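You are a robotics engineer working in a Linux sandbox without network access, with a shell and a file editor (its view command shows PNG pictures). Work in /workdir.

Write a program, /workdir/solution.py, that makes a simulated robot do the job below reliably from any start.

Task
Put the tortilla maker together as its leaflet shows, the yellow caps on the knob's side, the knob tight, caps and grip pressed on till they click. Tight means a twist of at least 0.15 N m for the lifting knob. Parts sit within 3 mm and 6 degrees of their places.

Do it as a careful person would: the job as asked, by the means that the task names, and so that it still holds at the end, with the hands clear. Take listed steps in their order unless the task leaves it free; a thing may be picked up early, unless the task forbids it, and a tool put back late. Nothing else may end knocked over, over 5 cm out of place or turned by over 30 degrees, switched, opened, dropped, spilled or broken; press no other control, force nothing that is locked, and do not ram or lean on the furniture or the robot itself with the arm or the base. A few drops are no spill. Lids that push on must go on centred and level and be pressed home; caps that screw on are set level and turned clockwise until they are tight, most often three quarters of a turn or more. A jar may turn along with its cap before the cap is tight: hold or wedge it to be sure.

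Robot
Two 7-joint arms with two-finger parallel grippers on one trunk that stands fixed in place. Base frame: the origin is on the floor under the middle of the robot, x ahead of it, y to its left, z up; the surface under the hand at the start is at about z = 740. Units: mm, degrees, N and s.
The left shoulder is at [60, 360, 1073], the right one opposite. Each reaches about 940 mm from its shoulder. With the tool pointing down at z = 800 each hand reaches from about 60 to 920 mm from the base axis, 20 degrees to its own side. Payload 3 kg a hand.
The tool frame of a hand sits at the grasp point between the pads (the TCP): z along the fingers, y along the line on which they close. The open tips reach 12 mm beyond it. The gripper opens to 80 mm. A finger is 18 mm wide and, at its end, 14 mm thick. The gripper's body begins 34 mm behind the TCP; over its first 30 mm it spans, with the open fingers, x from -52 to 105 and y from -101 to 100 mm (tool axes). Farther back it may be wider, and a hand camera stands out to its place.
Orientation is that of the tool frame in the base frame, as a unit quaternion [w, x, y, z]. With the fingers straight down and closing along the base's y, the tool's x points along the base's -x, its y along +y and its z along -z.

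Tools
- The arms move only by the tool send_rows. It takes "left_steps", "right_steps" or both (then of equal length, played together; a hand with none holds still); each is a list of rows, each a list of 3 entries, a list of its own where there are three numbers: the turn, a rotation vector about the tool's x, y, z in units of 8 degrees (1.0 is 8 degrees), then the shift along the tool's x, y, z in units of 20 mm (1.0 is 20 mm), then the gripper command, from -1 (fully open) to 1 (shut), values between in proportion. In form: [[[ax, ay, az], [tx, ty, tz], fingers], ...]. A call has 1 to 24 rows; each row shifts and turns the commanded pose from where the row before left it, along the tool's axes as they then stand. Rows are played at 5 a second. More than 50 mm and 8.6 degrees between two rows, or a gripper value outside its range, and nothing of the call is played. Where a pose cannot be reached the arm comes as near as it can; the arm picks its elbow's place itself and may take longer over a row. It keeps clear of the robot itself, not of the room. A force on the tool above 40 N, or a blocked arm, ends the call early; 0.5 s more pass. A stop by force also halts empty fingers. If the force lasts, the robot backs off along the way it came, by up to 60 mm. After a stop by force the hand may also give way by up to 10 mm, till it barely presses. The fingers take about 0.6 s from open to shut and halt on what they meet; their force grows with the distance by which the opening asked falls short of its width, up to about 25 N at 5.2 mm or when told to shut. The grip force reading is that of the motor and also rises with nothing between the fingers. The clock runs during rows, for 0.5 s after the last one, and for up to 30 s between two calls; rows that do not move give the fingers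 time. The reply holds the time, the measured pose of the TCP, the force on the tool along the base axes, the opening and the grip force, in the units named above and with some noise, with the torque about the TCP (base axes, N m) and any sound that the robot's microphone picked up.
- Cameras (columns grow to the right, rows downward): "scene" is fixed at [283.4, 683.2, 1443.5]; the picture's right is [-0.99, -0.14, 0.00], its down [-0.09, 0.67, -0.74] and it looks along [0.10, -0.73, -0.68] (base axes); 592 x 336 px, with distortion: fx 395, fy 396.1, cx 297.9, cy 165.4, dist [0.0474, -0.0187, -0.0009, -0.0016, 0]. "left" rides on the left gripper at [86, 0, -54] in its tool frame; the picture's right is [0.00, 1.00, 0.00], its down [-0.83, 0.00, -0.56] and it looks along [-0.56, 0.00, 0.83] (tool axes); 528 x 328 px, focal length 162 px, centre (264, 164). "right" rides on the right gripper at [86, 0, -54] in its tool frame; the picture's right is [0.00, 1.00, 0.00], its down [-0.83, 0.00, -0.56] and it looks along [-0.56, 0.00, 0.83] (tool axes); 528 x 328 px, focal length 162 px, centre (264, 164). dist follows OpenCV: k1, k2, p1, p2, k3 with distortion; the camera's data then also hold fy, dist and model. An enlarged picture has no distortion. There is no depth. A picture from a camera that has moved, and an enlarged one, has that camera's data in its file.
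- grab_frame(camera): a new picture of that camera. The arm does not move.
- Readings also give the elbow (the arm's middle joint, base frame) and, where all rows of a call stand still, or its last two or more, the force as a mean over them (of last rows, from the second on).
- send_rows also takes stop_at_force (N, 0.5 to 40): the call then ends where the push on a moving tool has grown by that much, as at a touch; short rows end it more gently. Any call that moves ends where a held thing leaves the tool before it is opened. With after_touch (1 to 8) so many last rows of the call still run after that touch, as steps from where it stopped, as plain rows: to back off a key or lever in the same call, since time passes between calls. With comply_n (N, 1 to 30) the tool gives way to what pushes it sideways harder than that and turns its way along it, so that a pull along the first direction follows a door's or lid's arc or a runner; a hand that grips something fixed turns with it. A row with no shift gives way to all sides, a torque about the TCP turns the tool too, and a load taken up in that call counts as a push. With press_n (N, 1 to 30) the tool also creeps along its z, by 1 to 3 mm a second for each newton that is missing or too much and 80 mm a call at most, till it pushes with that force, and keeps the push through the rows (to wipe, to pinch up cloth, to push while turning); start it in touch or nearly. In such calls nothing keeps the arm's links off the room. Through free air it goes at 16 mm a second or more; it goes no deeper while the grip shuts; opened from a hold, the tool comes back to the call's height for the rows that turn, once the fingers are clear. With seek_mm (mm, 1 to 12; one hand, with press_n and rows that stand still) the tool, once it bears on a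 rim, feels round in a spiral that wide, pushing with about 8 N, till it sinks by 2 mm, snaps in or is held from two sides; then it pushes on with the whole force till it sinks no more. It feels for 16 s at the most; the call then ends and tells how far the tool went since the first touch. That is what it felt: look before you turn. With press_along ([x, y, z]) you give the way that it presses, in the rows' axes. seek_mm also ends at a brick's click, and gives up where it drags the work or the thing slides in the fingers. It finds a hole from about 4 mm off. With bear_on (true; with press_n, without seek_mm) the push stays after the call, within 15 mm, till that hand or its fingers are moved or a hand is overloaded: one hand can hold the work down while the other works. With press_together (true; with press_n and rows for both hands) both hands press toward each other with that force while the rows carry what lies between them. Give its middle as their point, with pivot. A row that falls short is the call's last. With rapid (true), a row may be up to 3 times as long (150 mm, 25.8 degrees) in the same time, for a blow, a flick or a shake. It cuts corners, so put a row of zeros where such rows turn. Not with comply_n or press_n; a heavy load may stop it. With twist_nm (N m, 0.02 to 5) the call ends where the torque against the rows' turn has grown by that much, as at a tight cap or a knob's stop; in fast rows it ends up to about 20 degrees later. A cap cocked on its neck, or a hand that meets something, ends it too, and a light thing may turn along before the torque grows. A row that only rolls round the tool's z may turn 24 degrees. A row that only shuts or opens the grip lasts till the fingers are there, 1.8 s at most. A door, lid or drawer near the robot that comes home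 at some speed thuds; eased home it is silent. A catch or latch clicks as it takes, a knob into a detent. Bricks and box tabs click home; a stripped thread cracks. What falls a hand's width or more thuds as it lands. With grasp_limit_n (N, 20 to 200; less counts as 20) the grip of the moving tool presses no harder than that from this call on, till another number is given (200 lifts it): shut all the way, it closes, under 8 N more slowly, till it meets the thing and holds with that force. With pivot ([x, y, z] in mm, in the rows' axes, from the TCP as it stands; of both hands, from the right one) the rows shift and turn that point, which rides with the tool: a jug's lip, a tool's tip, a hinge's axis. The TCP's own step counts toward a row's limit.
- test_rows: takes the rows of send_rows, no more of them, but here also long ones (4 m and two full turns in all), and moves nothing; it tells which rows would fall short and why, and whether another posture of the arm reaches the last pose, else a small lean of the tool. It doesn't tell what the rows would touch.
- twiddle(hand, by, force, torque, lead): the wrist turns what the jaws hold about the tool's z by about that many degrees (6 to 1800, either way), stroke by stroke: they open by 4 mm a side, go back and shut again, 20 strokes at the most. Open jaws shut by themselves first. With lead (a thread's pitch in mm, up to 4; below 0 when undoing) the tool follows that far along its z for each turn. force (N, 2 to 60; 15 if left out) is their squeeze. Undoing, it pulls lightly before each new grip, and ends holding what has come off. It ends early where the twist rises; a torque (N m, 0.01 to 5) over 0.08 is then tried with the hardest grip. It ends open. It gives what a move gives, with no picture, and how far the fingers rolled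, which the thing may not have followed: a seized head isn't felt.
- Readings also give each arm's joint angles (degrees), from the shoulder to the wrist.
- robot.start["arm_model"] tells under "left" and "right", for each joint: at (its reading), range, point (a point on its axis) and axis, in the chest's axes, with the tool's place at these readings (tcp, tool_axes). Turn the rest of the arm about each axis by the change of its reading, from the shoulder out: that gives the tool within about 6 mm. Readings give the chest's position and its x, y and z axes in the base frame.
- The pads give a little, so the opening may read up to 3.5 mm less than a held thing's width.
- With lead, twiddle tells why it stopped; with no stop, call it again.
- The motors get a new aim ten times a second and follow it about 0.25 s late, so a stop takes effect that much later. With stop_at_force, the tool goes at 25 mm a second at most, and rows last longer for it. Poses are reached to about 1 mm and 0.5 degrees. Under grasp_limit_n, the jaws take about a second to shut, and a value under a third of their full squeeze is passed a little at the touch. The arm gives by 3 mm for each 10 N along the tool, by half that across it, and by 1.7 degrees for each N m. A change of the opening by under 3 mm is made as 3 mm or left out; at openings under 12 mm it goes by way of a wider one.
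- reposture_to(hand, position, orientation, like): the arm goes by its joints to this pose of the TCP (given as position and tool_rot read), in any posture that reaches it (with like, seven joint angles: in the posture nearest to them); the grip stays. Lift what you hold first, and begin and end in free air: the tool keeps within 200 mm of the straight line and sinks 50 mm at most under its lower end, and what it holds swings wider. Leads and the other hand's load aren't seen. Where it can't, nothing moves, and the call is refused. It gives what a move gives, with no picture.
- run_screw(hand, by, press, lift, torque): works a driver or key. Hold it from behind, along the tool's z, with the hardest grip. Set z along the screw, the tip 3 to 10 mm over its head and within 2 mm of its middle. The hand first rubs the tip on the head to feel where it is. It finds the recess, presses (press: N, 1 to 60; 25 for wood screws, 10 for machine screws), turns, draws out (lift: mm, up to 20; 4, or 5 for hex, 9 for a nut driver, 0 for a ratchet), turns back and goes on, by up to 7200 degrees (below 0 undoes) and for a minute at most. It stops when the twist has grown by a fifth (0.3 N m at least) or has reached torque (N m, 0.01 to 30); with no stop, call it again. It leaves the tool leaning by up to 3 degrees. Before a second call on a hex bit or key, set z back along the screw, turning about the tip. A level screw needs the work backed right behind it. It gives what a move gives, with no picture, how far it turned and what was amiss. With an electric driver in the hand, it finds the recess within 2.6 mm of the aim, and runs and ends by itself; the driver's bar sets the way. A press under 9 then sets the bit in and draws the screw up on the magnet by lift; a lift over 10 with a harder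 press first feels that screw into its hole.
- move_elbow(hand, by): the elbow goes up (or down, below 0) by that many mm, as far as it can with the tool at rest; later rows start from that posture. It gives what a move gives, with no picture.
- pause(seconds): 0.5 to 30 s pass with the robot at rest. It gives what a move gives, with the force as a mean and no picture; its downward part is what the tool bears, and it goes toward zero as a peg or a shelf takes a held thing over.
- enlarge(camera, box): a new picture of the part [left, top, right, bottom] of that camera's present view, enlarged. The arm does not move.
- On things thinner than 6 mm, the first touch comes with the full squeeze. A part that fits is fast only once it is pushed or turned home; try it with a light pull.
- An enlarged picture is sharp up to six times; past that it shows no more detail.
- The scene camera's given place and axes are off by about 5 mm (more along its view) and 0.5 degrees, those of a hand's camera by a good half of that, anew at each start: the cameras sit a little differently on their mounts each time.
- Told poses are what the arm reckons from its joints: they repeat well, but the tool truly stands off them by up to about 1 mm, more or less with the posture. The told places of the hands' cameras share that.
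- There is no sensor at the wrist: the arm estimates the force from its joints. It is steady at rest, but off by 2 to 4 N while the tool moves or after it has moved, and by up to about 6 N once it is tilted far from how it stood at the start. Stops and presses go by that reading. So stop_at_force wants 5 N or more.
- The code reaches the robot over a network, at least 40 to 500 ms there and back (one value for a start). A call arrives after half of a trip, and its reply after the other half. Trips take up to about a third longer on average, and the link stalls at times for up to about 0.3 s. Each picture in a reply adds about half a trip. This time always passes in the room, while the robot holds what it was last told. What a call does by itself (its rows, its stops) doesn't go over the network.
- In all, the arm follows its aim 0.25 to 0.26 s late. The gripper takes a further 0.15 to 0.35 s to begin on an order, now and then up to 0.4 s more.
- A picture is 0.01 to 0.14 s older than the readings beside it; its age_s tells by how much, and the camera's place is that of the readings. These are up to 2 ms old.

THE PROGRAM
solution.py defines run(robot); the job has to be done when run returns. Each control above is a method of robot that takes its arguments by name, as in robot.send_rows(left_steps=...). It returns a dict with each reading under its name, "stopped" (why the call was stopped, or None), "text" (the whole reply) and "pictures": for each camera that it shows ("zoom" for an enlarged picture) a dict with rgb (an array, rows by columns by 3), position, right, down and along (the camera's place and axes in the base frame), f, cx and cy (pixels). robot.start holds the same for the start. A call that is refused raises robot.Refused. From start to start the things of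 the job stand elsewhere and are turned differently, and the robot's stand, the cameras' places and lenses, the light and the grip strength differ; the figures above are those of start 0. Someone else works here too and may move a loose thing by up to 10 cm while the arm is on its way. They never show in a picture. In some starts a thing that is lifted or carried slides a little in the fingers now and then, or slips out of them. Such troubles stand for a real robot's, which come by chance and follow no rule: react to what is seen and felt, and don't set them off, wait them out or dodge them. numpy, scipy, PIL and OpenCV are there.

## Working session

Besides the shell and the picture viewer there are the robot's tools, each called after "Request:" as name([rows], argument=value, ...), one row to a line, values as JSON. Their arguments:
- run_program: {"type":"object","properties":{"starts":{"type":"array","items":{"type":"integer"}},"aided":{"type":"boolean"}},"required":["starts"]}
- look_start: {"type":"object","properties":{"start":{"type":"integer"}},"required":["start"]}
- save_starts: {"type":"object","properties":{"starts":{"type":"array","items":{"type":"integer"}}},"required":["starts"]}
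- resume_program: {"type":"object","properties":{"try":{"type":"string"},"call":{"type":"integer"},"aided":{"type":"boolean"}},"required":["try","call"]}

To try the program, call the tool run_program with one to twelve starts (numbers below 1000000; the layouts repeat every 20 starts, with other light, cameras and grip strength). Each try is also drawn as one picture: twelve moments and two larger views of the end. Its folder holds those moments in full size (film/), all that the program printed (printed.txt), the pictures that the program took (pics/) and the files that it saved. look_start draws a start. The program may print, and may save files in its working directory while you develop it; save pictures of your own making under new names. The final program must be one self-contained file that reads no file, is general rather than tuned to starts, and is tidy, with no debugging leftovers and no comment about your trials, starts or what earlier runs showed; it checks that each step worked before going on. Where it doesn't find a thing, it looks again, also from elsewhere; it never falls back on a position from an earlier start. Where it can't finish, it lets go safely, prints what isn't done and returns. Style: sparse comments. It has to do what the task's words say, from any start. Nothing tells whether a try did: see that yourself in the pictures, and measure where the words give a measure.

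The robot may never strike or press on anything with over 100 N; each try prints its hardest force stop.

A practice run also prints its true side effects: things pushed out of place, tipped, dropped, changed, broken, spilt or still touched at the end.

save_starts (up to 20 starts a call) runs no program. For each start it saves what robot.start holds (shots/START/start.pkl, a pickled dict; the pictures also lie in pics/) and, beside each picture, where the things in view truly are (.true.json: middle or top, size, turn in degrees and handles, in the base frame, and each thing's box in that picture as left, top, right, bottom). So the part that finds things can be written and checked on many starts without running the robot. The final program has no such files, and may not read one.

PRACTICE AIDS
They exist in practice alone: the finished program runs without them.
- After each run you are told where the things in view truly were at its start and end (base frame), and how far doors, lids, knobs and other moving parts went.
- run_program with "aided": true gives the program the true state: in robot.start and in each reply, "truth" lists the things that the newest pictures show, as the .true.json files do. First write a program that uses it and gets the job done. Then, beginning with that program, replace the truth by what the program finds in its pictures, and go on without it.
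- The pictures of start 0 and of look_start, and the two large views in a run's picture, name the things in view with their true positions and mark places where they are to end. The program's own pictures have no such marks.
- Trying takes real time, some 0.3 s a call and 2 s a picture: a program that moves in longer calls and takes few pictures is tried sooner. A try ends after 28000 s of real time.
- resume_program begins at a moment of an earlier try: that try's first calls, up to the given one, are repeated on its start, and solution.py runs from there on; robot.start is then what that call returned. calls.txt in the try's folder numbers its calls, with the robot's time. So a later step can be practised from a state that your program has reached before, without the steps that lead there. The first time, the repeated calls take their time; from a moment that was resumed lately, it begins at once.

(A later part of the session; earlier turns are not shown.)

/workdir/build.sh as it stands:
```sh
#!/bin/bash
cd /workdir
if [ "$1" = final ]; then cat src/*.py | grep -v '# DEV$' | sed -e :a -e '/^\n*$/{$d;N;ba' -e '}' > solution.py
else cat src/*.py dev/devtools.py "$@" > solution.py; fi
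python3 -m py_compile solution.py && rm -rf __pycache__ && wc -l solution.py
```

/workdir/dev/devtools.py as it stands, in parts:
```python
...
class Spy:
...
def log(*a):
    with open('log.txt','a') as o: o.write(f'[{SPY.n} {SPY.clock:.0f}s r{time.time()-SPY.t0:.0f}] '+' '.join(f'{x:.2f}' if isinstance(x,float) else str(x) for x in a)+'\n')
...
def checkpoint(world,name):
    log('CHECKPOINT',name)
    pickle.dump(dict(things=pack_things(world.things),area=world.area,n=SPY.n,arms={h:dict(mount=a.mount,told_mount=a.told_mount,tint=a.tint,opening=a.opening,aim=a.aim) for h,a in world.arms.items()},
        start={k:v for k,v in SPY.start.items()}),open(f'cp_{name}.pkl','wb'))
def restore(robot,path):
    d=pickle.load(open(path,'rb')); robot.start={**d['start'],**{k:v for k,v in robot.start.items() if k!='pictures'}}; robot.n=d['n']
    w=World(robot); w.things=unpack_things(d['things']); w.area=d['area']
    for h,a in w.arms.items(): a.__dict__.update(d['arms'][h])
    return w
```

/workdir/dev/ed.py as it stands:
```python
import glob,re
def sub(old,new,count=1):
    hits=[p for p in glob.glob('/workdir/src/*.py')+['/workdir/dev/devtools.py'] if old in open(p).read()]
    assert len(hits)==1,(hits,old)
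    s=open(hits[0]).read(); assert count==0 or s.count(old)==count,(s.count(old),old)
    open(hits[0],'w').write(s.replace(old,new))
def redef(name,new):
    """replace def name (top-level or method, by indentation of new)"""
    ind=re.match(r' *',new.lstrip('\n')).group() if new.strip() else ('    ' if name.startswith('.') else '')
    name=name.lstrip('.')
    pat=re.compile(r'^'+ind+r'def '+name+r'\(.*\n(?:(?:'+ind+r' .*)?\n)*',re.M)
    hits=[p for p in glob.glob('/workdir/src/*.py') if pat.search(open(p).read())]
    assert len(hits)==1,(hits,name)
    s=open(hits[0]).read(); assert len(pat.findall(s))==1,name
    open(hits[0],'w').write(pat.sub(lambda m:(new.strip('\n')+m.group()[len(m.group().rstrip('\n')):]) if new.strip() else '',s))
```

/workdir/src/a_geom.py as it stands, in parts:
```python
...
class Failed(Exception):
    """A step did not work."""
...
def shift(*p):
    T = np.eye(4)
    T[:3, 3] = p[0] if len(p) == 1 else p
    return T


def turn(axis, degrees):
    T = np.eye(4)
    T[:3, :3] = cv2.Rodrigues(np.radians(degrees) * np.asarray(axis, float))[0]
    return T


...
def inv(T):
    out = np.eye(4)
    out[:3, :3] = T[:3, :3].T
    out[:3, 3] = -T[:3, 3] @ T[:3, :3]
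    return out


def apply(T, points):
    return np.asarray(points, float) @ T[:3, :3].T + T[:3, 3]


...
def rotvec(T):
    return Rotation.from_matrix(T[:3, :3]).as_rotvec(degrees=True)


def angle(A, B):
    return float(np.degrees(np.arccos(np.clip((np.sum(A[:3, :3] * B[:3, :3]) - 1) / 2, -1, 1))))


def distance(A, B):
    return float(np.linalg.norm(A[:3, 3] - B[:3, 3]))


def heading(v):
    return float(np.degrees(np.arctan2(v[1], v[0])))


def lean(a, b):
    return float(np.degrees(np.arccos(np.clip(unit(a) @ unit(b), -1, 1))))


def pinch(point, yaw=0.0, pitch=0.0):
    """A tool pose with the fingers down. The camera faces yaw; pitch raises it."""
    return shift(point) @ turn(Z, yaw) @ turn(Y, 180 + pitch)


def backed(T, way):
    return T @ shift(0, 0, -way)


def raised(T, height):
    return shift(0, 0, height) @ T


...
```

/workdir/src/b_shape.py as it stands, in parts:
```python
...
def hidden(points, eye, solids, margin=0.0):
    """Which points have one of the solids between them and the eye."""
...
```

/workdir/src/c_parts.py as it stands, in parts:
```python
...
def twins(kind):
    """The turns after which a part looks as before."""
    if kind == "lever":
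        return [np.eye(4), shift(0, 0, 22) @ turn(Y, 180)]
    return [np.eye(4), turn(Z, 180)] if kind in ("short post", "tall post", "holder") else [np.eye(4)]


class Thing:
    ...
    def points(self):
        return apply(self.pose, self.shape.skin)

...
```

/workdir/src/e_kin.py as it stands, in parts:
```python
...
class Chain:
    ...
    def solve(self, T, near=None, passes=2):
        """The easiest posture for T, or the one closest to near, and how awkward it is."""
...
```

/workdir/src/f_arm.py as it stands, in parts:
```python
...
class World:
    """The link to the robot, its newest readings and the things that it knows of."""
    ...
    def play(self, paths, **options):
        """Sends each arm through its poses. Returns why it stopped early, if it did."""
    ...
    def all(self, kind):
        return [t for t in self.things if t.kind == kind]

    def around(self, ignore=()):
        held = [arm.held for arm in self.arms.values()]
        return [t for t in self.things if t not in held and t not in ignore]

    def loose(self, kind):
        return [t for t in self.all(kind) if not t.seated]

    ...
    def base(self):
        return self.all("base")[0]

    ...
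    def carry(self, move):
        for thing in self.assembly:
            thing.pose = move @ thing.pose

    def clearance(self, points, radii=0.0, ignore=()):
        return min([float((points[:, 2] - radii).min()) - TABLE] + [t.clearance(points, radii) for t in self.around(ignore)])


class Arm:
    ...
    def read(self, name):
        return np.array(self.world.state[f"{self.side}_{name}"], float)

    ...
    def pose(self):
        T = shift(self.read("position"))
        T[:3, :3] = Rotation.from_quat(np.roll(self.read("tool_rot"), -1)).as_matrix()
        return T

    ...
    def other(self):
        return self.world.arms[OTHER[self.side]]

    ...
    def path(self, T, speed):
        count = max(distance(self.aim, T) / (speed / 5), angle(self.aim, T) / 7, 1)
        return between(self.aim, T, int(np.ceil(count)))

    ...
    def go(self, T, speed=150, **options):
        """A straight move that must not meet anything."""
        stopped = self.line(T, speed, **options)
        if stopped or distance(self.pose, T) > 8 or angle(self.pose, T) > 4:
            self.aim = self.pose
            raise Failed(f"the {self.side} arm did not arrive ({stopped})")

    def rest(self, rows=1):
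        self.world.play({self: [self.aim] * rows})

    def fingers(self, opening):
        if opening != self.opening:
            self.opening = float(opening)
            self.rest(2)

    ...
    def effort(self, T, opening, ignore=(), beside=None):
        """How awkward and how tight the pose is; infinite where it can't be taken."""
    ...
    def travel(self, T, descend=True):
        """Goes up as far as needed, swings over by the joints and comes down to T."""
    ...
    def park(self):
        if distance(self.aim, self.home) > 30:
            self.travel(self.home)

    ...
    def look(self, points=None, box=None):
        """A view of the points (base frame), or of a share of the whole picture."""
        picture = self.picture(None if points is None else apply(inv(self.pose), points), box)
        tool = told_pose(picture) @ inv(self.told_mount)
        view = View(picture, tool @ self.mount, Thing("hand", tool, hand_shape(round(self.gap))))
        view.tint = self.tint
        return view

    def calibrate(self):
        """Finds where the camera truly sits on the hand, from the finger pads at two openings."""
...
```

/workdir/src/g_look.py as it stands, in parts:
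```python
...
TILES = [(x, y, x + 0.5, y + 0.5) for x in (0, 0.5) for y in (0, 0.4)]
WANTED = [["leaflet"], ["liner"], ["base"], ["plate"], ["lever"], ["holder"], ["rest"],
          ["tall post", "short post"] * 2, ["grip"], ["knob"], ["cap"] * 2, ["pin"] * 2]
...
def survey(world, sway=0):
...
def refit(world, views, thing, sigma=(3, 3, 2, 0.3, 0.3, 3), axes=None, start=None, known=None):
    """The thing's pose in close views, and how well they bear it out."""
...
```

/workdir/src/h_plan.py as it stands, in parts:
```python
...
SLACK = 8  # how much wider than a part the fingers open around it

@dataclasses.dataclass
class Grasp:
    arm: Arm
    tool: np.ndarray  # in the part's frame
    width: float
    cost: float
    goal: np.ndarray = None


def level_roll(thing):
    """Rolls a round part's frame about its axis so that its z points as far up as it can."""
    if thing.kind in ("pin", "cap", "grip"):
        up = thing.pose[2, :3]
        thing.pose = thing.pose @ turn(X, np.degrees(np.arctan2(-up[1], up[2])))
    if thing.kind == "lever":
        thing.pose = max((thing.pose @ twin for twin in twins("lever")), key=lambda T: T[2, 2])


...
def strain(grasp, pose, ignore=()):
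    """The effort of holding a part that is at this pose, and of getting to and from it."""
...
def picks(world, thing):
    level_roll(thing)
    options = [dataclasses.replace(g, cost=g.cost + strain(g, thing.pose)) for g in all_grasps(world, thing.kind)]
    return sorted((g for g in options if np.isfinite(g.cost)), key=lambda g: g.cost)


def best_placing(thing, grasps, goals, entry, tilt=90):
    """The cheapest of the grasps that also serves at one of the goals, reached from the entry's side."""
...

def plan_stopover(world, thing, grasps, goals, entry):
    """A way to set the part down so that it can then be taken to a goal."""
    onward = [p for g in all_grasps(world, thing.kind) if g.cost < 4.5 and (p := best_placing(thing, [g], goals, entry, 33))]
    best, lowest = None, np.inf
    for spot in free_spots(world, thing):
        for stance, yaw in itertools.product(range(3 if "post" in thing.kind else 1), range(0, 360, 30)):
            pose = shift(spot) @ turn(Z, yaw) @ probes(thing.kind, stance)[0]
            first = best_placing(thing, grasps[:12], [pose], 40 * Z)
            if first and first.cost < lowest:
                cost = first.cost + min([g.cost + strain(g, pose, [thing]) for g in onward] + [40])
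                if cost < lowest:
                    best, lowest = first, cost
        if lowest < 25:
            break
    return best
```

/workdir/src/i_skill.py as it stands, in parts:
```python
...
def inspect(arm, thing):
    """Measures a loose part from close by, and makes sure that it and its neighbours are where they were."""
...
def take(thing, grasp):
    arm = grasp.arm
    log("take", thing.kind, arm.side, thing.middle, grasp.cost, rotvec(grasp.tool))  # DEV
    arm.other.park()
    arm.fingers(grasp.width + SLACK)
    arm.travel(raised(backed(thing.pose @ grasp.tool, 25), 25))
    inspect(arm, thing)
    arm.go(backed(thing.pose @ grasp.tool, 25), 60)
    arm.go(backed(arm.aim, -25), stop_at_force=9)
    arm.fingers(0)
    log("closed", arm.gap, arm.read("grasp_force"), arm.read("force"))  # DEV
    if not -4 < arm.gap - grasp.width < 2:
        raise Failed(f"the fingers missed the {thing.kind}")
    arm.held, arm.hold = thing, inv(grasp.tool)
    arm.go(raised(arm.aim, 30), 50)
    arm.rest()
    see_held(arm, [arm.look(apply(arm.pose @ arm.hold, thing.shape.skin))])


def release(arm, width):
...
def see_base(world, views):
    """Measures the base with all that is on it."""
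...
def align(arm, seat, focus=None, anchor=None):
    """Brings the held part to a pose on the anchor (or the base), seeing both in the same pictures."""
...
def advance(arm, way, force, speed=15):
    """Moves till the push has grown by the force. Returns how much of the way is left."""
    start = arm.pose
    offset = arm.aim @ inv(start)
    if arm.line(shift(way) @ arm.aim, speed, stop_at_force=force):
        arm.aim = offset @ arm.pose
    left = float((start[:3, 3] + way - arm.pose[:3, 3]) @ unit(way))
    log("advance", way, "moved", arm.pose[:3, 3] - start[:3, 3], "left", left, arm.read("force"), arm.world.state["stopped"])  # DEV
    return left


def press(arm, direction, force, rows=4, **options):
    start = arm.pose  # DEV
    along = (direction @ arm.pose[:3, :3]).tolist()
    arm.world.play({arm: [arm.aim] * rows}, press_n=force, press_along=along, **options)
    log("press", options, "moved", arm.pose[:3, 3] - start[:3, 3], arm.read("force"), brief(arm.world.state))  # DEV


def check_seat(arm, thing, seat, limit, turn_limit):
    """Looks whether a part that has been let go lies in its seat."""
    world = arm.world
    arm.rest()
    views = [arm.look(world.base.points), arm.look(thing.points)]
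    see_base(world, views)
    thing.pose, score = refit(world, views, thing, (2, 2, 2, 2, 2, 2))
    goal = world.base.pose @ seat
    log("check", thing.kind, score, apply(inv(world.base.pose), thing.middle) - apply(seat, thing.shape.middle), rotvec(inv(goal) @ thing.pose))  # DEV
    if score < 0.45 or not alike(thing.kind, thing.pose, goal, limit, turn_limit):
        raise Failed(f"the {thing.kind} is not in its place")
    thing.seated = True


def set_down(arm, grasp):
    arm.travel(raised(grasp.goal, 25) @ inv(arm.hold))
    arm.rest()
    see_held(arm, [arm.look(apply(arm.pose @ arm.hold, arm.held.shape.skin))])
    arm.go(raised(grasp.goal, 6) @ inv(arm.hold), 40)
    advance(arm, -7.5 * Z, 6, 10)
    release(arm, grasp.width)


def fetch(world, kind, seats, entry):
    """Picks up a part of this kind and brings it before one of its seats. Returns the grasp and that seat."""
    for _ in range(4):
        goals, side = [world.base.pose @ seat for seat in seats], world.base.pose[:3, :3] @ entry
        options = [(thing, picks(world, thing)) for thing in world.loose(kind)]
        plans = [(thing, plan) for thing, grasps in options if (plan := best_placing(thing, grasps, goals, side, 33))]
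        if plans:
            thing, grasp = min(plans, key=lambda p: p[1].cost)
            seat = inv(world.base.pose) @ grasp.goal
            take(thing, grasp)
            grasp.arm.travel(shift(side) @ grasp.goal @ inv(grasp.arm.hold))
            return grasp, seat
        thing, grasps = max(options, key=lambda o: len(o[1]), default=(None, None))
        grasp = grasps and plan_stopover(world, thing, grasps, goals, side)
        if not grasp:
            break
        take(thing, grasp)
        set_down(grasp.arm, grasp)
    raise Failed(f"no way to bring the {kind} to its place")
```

View /workdir/view/a.png

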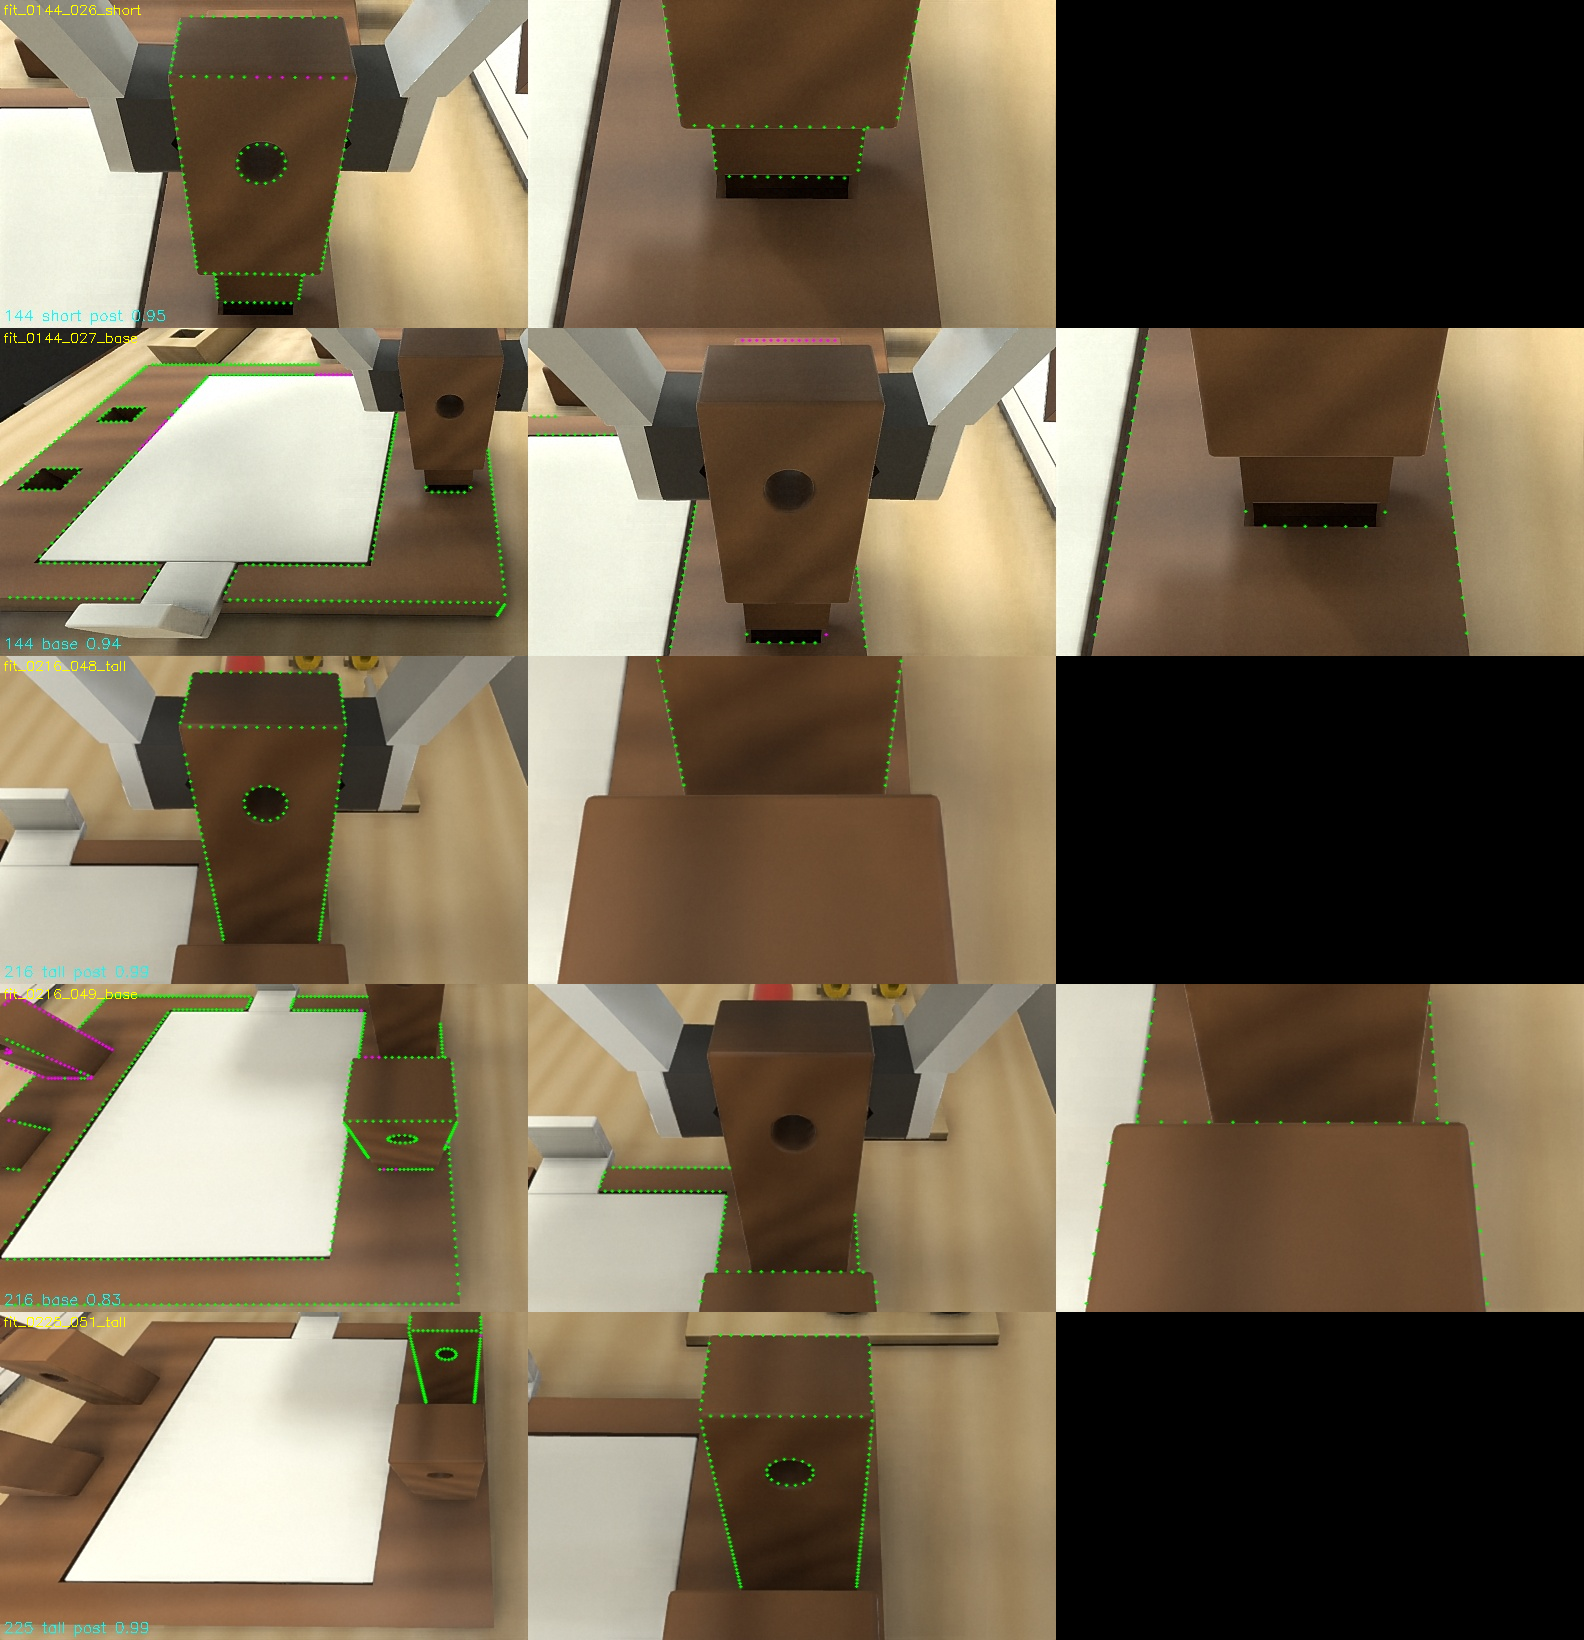

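```bash
cd /workdir
cd dev && python3 - <<'EOF'
from ed import *
sub('''def level_roll(''','''@dataclasses.dataclass
class Task:
    """Where a part is to go, in the frame of the base."""
    kind: str
    seats: list
    entry: np.ndarray  # from the seat to where the part is clear of it
    joint: tuple = None  # the point of the part that the camera should see
    extra: object = None  # a further cost of a grasp at its goal


def level_roll(''')
redef('best_placing','''
def placing_cost(world, task, thing, grasp, goal):
    T, entry = goal @ grasp.tool, shift(world.base.pose[:3, :3] @ task.entry)
    if lean(T[:3, 2], -Z) > 33:
        return np.inf
    cost = strain(grasp, goal, [thing])
    if np.isinf(cost) or np.isinf(strain(grasp, entry @ goal, [thing])):
        return np.inf
    if task.joint is not None:
        screens = [s for t in world.assembly for s in t.solids]
        cost += 4 * hidden(apply(goal, [task.joint]), (T @ grasp.arm.mount)[:3, 3], screens)[0]
    return cost + (task.extra(grasp, goal) if task.extra else 0)


def cheapest(grasps, goals, price):
    best = None
    for grasp, goal in itertools.product(grasps, goals):
        if best and grasp.cost > best.cost:
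            break
        cost = grasp.cost + price(grasp, goal)
        if cost < (best.cost if best else np.inf):
            best = dataclasses.replace(grasp, cost=cost, goal=goal)
    return best


def plan_placing(world, task, thing, grasps):
    return cheapest(grasps, [world.base.pose @ seat for seat in task.seats], functools.partial(placing_cost, world, task, thing))
''')
sub("def plan_stopover(world, thing, grasps, goals, entry):","def plan_stopover(world, task, thing, grasps):")
sub("best_placing(thing, [g], goals, entry, 33))","plan_placing(world, task, thing, [g]))")
sub("first = best_placing(thing, grasps[:12], [pose], 40 * Z)","first = cheapest(grasps[:16], [pose], lambda g, goal: strain(g, goal, [thing]))")
redef('fetch','''
def fetch(world, task):
    """Picks up a part and brings it before one of its seats. Returns the grasp and that seat."""
    for _ in range(4):
        options = [(thing, picks(world, thing)) for thing in world.loose(task.kind)]
        plans = [(thing, plan) for thing, grasps in options if (plan := plan_placing(world, task, thing, grasps))]
        if plans:
            thing, grasp = min(plans, key=lambda p: p[1].cost)
            seat = inv(world.base.pose) @ grasp.goal
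            take(thing, grasp)
            grasp.arm.travel(world.base.pose @ shift(task.entry) @ seat @ inv(grasp.arm.hold))
            return grasp, seat
        thing, grasps = max(options, key=lambda o: len(o[1]), default=(None, None))
        grasp = grasps and plan_stopover(world, task, thing, grasps)
        if not grasp:
            break
        take(thing, grasp)
        set_down(grasp.arm, grasp)
    raise Failed(f"no way to bring the {task.kind} to its place")
''')
redef('see_held','''
def see_held(arm, views=None):
    """Measures how the part sits in the fingers. Its tilt is only taken up where it has clearly changed."""
    thing = arm.held
    views = views or [arm.look(apply(arm.pose @ arm.hold, thing.shape.skin))]
    tool = views[-1].hand.pose
    thing.pose = tool @ arm.hold
    T, score = refit(arm.world, views, thing, (3, 1, 3, 1, 5, 1), tool)
    if thing.kind in STUBBY and angle(T, thing.pose) < 3:
        T, score = refit(arm.world, views, thing, (3, 1, 3, 0, 0, 0), tool, shift(T[:3, 3] - thing.pose[:3, 3]) @ thing.pose)
    if score < 0.45:
        raise Failed(f"the {thing.kind} does not sit in the fingers as it should")
    thing.pose, arm.hold = T, inv(tool) @ T
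''')
sub('''WANTED =''','''STUBBY = ("short post", "tall post", "cap", "knob")
WANTED =''')
sub("see_held(arm, [arm.look(apply(arm.pose @ arm.hold, thing.shape.skin))])","see_held(arm)")
sub("see_held(arm, [arm.look(apply(arm.pose @ arm.hold, arm.held.shape.skin))])","see_held(arm)")
redef('take','''
def close_on(thing, grasp):
    arm = grasp.arm
    log("take", thing.kind, arm.side, thing.middle, grasp.cost, rotvec(grasp.tool))  # DEV
    arm.other.park()
    arm.fingers(grasp.width + SLACK)
    arm.travel(raised(backed(thing.pose @ grasp.tool, 25), 25))
    inspect(arm, thing)
    arm.go(backed(thing.pose @ grasp.tool, 25), 60)
    arm.go(backed(arm.aim, -25), stop_at_force=9)
    arm.fingers(0)
    log("closed", arm.gap, arm.read("grasp_force"), arm.read("force"))  # DEV
    if not -4 < arm.gap - grasp.width < 2:
        raise Failed(f"the fingers missed the {thing.kind}")


def take(thing, grasp):
    arm = grasp.arm
    close_on(thing, grasp)
    arm.held, arm.hold = thing, inv(grasp.tool)
    arm.go(raised(arm.aim, 30), 50)
    arm.rest()
    see_held(arm)
''')
sub("def check_seat(arm, thing, seat, limit, turn_limit):","def check_seat(arm, thing, seat, limit=3.0, turn_limit=4.0):")
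sub('''    log("check", thing.kind''','''    thing.seated = False  # DEV
    log("check", thing.kind''')
sub('''"left", left, arm.read("force"), arm.world.state["stopped"])''','''"left", left, arm.read("force"), bool(arm.world.state["stopped"]))''')
sub("[:300]","[:300].replace('the commanded pose','')[:130]")
EOF
cd .. && cat > src/j_steps.py <<'EOF'
# ---------------------------------------------------------------- the leaflet's steps

ROLLS = [turn(X, a) for a in (0, -12, 12, -24, 24)]
HINGES = {"plate": (103, 57), "lever": (-103, 80.5)}


def fit_liner(world):
    grasp, seat = fetch(world, Task("liner", [shift(0, 0, 20)], 25 * Z))
    arm, thing = grasp.arm, grasp.arm.held
    align(arm, raised(seat, 12))
    advance(arm, -12.5 * Z, 6, 10)
    release(arm, grasp.width)
    check_seat(arm, thing, seat, 2, 1.2)


def fit_post(world, kind, y):
    holes = [shift(x, y, 8) for x in (-26, 26)]
    holes = [hole for hole in holes if all(distance(world.base.pose @ hole, t.pose) > 5 for t in world.assembly)]
    grasp, seat = fetch(world, Task(kind, [hole @ twin for hole in holes for twin in twins(kind)], 36 * Z, (0, 0, 18)))
    arm, thing = grasp.arm, grasp.arm.held
    align(arm, raised(seat, 20), (0, 0, 0))
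    if advance(arm, -23 * Z, 7, 10) > 5:
        press(arm, -Z, 15, seek_mm=2)
    release(arm, grasp.width)
    check_seat(arm, thing, seat, 3.5)
    thing.pose = world.base.pose @ seat


def draw_base_near(world):
    """Draws the base toward the robot by a post, where its far end is out of easy reach."""
    way = min(world.base.pose[0, 3] - 630, world.base.points[:, 0].min() - world.area[0, 0])
    while way > 15 and min(t.clearance(world.base.points - (way + 5) * X) for t in world.around(world.assembly)) < 3:
        way -= 5
    if way <= 15:
        return
    post = min((t for t in world.assembly if "post" in t.kind), key=lambda t: t.pose[0, 3])
    grasp = cheapest(picks(world, post), [shift(-way * X) @ post.pose], lambda g, goal: strain(g, goal, world.assembly))
    close_on(post, grasp)
    left = advance(grasp.arm, -way * X, 22, 25)
    world.carry(shift((left - way) * X))
    release(grasp.arm, grasp.width)
    grasp.arm.rest()
    see_base(world, [grasp.arm.look(world.base.points)])


def fit_hinged(world, kind, z, hole, clear):
    grasp, seat = fetch(world, Task(kind, [shift(0, 0, z)], (clear + 8) * Z))
    arm, thing = grasp.arm, grasp.arm.held
    align(arm, raised(seat, clear), hole)
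    advance(arm, (6 - clear) * Z, 8, 25)
    align(arm, raised(seat, 6), hole)
    advance(arm, -8 * Z, 8, 10)
    release(arm, grasp.width)
    check_seat(arm, thing, seat, 2, 2)


def fit_pin(world, hinge):
    y, z = HINGES[hinge]
    grasp, seat = fetch(world, Task("pin", [shift(-54, y, z) @ roll for roll in ROLLS], -100 * X))
    arm, thing = grasp.arm, grasp.arm.held
    align(arm, shift(-93 * X) @ seat, (103, 0, 0))
    for way in (20, 20, 25, 27):
        advance(arm, way * world.base.pose[:3, 0], 7, 12)
        before = world.base.pose
        see_base(world, [arm.look(world.base.points)])
        log("base moved", world.base.pose[:3, 3] - before[:3, 3])  # DEV
    release(arm, grasp.width)
    check_seat(arm, thing, seat)


def about(pose, degrees):
    return pose @ turn(Z, degrees) @ inv(pose)


def free_turn(arm, T, knob, sense, ignore):
    """How far the hand at T can turn about the knob's axis."""
    return next((a for a in range(0, 120, 10)
                 if np.isinf(arm.effort(about(knob, sense * (a + 15)) @ T, 28 + SLACK, ignore))), 120)


def fit_knob(world):
    stroke = lambda grasp, goal: 8 - free_turn(grasp.arm, goal @ grasp.tool, goal, -1, world.all("knob")) / 15
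    grasp, seat = fetch(world, Task("knob", [shift(55, -51, 44) @ turn(Z, a) for a in range(0, 360, 30)], 30 * Z, (0, 0, 8), stroke))
    arm, knob, plate = grasp.arm, grasp.arm.held, world.all("plate")[0]
    align(arm, raised(seat, 16 - 24), (0, 0, -5), plate)
    advance(arm, -17 * Z, 6, 8)
    for _ in range(10):
        axis = plate.pose @ shift(55, -51, 0)
        way = free_turn(arm, arm.aim, axis, -1, [knob])
        start = arm.pose
        stopped = world.play({arm: [about(axis, -a) @ arm.aim for a in range(5, way + 1, 5)]}, press_n=4, twist_nm=0.3)
        log("stroke", way, rotvec(arm.pose @ inv(start)), arm.pose[:3, 3], arm.read("wrist_torque"), arm.read("force"))  # DEV
        if stopped:
            break
        arm.held = None
        arm.fingers(28 + SLACK)
        world.play({arm: [about(axis, a) @ arm.aim for a in range(5, free_turn(arm, arm.aim, axis, 1, [knob]) + 1, 5)]})
        arm.fingers(0)
    arm.held = None
    knob.pose = plate.pose @ raised(seat, -24)
    release(arm, grasp.width)
    check_seat(arm, knob, seat)


def best_prop(arm, point, direction, beside):
    """The pose at which the shut fingers best back the point against a push, and its cost."""
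    options = []
    for sense, tilt, roll in itertools.product((1, -1), (0, 15, 30, 42), (0, -15, 15)):
        T = shift(point) @ turn(direction, roll) @ pinch((0, 0, 0), heading(sense * direction), -sense * tilt) @ shift(9 * sense, 0, -9)
        options.append((arm.effort(shift(-5 * direction) @ T, 0, beside=beside) + (tilt / 40) ** 2 + (roll / 20) ** 2, T))
    return min(options, key=lambda o: o[0])


def push_fit(world, kind, seat, clear, backing, anchor):
    """Presses a cap or the grip home while the other hand backs the work."""
    out = seat[:3, 0]

    def prop(grasp, goal):
        beside = grasp.arm.chain.solve(goal @ grasp.tool)[0]
        return best_prop(grasp.arm.other, apply(anchor.pose, backing), world.base.pose[:3, :3] @ out, beside)

    grasp, seat = fetch(world, Task(kind, [seat @ roll for roll in ROLLS], (clear + 10) * out, None, lambda *a: prop(*a)[0]))
    arm, thing, helper = grasp.arm, grasp.arm.held, grasp.arm.other
    direction = world.base.pose[:3, :3] @ out
    helper.fingers(0)
    helper.travel(shift(-10 * direction) @ prop(grasp, grasp.goal)[1])
    helper.rest()
    views = [helper.look(world.base.points), helper.look(anchor.points)]
    see_base(world, views)
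    anchor.pose = refit(world, views, anchor, (2, 2, 0.5, 0.5, 0.5, 1))[0]
    helper.go(shift(-0.5 * direction) @ prop(grasp, grasp.goal)[1], 15, stop_at_force=9)
    align(arm, shift(clear * out) @ seat, (-8, 0, 0))
    advance(arm, -(clear - 1) * direction, 8, 8)
    for _ in range(8):
        world.play({a: a.path(shift(s * 1.5 * direction) @ a.aim, 4) for a, s in ((arm, -1), (helper, 1))})
        log("push", arm.pose[:3, 3], arm.read("force"), helper.pose[:3, 3], helper.read("force"))  # DEV
        if abs(arm.read("force") @ direction) > 27:
            break
    world.play({a: a.path(shift(s * 4 * direction) @ a.aim, 15) for a, s in ((arm, 1), (helper, -1))})
    helper.go(shift(-10 * direction) @ helper.aim, 30)
    release(arm, grasp.width)
    helper.park()
    check_seat(arm, thing, seat)


def fit_cap(world, hinge):
    seat = shift(36.3, *HINGES[hinge])
    pin = min(world.all("pin"), key=lambda t: distance(t.pose, world.base.pose @ seat))
    push_fit(world, "cap", seat, 26, (0, 0, 0), pin)


def fit_grip(world):
    push_fit(world, "grip", shift(0, 125, 80) @ turn(Z, 90), 34, (0, -118, 11), world.all("lever")[0])


STEPS = [
    ("the liner", fit_liner),
    ("the first short post", fit_post, "short post", 103), ("the second short post", fit_post, "short post", 103),
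    ("the first tall post", fit_post, "tall post", -103), ("the second tall post", fit_post, "tall post", -103),
    ("drawing the base into reach", draw_base_near),
    ("the plate", fit_hinged, "plate", 24, (0, 100, 30), 80), ("the plate's pin", fit_pin, "plate"),
    ("the knob", fit_knob),
    ("the lever", fit_hinged, "lever", 69, (0, -103, 5), 35), ("the lever's pin", fit_pin, "lever"),
    ("the first cap", fit_cap, "plate"), ("the second cap", fit_cap, "lever"),
    ("the grip", fit_grip),
]


def recover(world):
    for arm in world.arms.values():
        arm.aim = arm.pose
        if arm.held:
            raise Failed("still holding")
        if distance(arm.aim, arm.home) > 30:
            release(arm, max(arm.gap, 20))
    survey(world)


EOF
cat > dev/x_a.py <<'EOF'
RESUME=None
def run(robot):
    robot=Spy(robot)
    try:
        first=0
        if RESUME:
            w=restore(robot,f'/workdir/runs/{RESUME[0]}/cp_{RESUME[1]}.pkl'); first=RESUME[1]
        else:
            w=World(robot)
            for arm in w.arms.values():
                arm.park(); arm.calibrate()
            survey(w)
        for k,(name,step,*args) in list(enumerate(STEPS))[first:]:
            checkpoint(w,k)
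            for i in range(3):
                try: step(w,*args); break
                except Failed as e:
                    log('FAILED',name,repr(e),traceback.format_exc()); print(name,repr(e))
                    if i==2: raise
                    recover(w)
        for arm in w.arms.values(): arm.park()
    except Exception as e:
        log(traceback.format_exc()); print('FAIL',repr(e))
EOF
cat > dev/lg.sh <<'EOF'
#!/bin/bash
# lg.sh run [n] : tail of log without tracebacks
grep -v -E "\] found|^  |^$|weak fit" /workdir/runs/$1/log.txt | cut -c1-${3:-200} | tail -${2:-30}
EOF
chmod +x dev/lg.sh; ./build.sh dev/x_a.py
```

```text
1719 solution.py
```

Request:
run_program(starts=[4,13,9], aided=true)

```text
start 4: the program ran to its end; ended at 316 s after 296 calls; force stops 0; side effects: tortilla pin1 is still touched; picture: runs/012_start4/film.png
truly, at the start (base frame, mm): tortilla maker base middle [537.0, -55.0, 752.0], turned -91.0 degrees; press liner middle [606.0, -281.0, 751.0], turned 0.0 degrees; short press post middle [377.0, -66.0, 773.0], turned 67.0 degrees; short press post middle [341.0, 308.0, 773.0], turned 114.0 degrees; tall press post middle [364.0, -18.0, 785.0], turned 12.0 degrees; tall press post middle [609.0, 403.0, 785.0], turned -69.0 degrees; pressing plate middle [540.0, 142.0, 762.0], turned -94.0 degrees; press lever middle [614.0, 280.0, 751.0], turned -82.0 degrees; hinge pin middle [382.0, -294.0, 755.0], turned -13.0 degrees; hinge pin middle [421.0, -304.0, 755.0], turned -13.0 degrees; lifting knob middle [614.0, -420.0, 754.0], turned 85.0 degrees; pin cap middle [359.0, -382.0, 755.0], turned -14.0 degrees; pin cap middle [398.0, -392.0, 755.0], turned -14.0 degrees; lever grip middle [452.0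, -351.0, 759.0], turned -14.0 degrees; post holder middle [380.0, 147.0, 750.0], turned -90.0 degrees; pin rest middle [413.0, -342.0, 747.0], turned -104.0 degrees
truly, at the end (base frame, mm): tortilla maker base middle [538.0, -59.0, 752.0], turned -93.0 degrees; press liner middle [538.0, -73.0, 771.0], turned -93.0 degrees; short press post middle [641.0, -38.0, 782.0], turned 87.0 degrees; short press post middle [639.0, -91.0, 781.0], turned 87.0 degrees; tall press post middle [436.0, -28.0, 793.0], turned -93.0 degrees; tall press post middle [433.0, -80.0, 793.0], turned -93.0 degrees; pressing plate middle [552.0, -60.0, 786.0], turned -93.0 degrees; press lever middle [614.0, 280.0, 751.0], turned -82.0 degrees; hinge pin middle [382.0, -294.0, 755.0], turned -13.0 degrees; hinge pin middle [639.0, -42.0, 797.0], turned -58.0 degrees; lifting knob middle [614.0, -420.0, 754.0], turned 85.0 degrees; pin cap middle [359.0, -382.0, 755.0], turned -14.0 degrees; pin cap middle [398.0, -392.0, 755.0], turned -14.0 degrees; lever grip middle [452.0, -351.0, 759.0], turned -14.0 degrees; tortilla maker leaflet middle [837.0, -36.0, 873.0], turned -90.0 degrees; post holder middle [380.0, 147.0, 750.0], turned -90.0 degrees
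the plate's pin Failed('the base is not where it was')
FAIL Failed('still holding')

start 13: the program ran to its end; ended at 370 s after 352 calls; force stops 0; side effects: tortilla pin0 is still touched; picture: runs/012_start13/film.png
truly, at the start (base frame, mm): tortilla maker base middle [570.0, -109.0, 752.0], turned -86.0 degrees; press liner middle [672.0, -357.0, 751.0], turned -173.0 degrees; short press post middle [396.0, -201.0, 773.0], turned 90.0 degrees; short press post middle [363.0, 20.0, 773.0], turned 53.0 degrees; tall press post middle [370.0, 88.0, 785.0], turned 15.0 degrees; tall press post middle [454.0, 257.0, 785.0], turned 114.0 degrees; pressing plate middle [643.0, 108.0, 762.0], turned -90.0 degrees; press lever middle [635.0, 269.0, 751.0], turned -102.0 degrees; hinge pin middle [420.0, -311.0, 755.0], turned 4.0 degrees; hinge pin middle [460.0, -308.0, 755.0], turned 4.0 degrees; lifting knob middle [472.0, -515.0, 754.0], turned 169.0 degrees; pin cap middle [425.0, -401.0, 755.0], turned 4.0 degrees; pin cap middle [465.0, -399.0, 755.0], turned 4.0 degrees; lever grip middle [503.0, -344.0, 759.0], turned 4.0 degrees; post holder middle [430.0, 97.0, 750.0], turned -90.0 degrees; pin rest middle [464.0, -347.0, 747.0], turned -86.0 degrees
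truly, at the end (base frame, mm): tortilla maker base middle [570.0, -110.0, 752.0], turned -87.0 degrees; press liner middle [570.0, -124.0, 771.0], turned -86.0 degrees; short press post middle [674.0, -131.0, 804.0], turned 93.0 degrees; short press post middle [672.0, -77.0, 807.0], turned -88.0 degrees; tall press post middle [468.0, -141.0, 793.0], turned -87.0 degrees; tall press post middle [465.0, -89.0, 793.0], turned 94.0 degrees; pressing plate middle [586.0, -109.0, 800.0], turned -88.0 degrees; press lever middle [635.0, 269.0, 751.0], turned -102.0 degrees; hinge pin middle [671.0, -81.0, 823.0], turned 171.0 degrees; hinge pin middle [460.0, -308.0, 755.0], turned 4.0 degrees; lifting knob middle [472.0, -515.0, 754.0], turned 169.0 degrees; pin cap middle [425.0, -401.0, 755.0], turned 4.0 degrees; pin cap middle [465.0, -399.0, 755.0], turned 4.0 degrees; lever grip middle [503.0, -344.0, 759.0], turned 4.0 degrees; tortilla maker leaflet middle [874.0, -38.0, 873.0], turned -86.0 degrees; post holder middle [430.0, 97.0, 750.0], turned -90.0 degrees
the plate's pin Failed('the pin is not in its place')
the plate's pin Failed('the pin does not sit in the fingers as it should')
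FAIL Failed('still holding')

start 9: the program ran to its end; ended at 455 s after 393 calls; force stops 0; side effects: tortilla knob is still touched; picture: runs/012_start9/film.png
truly, at the start (base frame, mm): tortilla maker base middle [751.0, -106.0, 752.0], turned -90.0 degrees; press liner middle [786.0, -290.0, 751.0], turned -175.0 degrees; short press post middle [534.0, -166.0, 773.0], turned -10.0 degrees; short press post middle [590.0, -133.0, 773.0], turned 142.0 degrees; tall press post middle [528.0, 38.0, 785.0], turned 155.0 degrees; tall press post middle [647.0, 328.0, 785.0], turned -77.0 degrees; pressing plate middle [764.0, 116.0, 762.0], turned -93.0 degrees; press lever middle [751.0, 235.0, 751.0], turned -90.0 degrees; hinge pin middle [539.0, -319.0, 755.0], turned 13.0 degrees; hinge pin middle [578.0, -310.0, 755.0], turned 13.0 degrees; lifting knob middle [833.0, -430.0, 754.0], turned 74.0 degrees; pin cap middle [557.0, -408.0, 755.0], turned 12.0 degrees; pin cap middle [596.0, -399.0, 755.0], turned 12.0 degrees; lever grip middle [627.0, -339.0, 759.0], turned 13.0 degrees; pin rest middle [588.0, -348.0, 747.0], turned -78.0 degrees; post holder middle [580.0, 97.0, 750.0], turned -90.0 degrees
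truly, at the end (base frame, mm): tortilla maker base middle [638.0, -109.0, 752.0], turned -92.0 degrees; press liner middle [638.0, -123.0, 771.0], turned -92.0 degrees; short press post middle [741.0, -86.0, 781.0], turned 88.0 degrees; short press post middle [739.0, -139.0, 781.0], turned -92.0 degrees; tall press post middle [534.0, -132.0, 793.0], turned -91.0 degrees; tall press post middle [535.0, -79.0, 793.0], turned -92.0 degrees; pressing plate middle [653.0, -108.0, 786.0], turned -92.0 degrees; press lever middle [751.0, 235.0, 751.0], turned -90.0 degrees; hinge pin middle [539.0, -319.0, 755.0], turned 13.0 degrees; hinge pin middle [741.0, -109.0, 796.0], turned -2.0 degrees; lifting knob middle [585.0, -162.0, 815.0], turned -153.0 degrees; pin cap middle [557.0, -408.0, 755.0], turned 13.0 degrees; pin cap middle [596.0, -399.0, 755.0], turned 13.0 degrees; lever grip middle [627.0, -339.0, 759.0], turned 13.0 degrees; pin rest middle [588.0, -348.0, 747.0], turned -78.0 degrees; post holder middle [580.0, 97.0, 750.0], turned -90.0 degrees
the knob Failed('something has been moved')
the knob Failed('the right arm did not arrive (None)')
FAIL Failed('still holding')
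```

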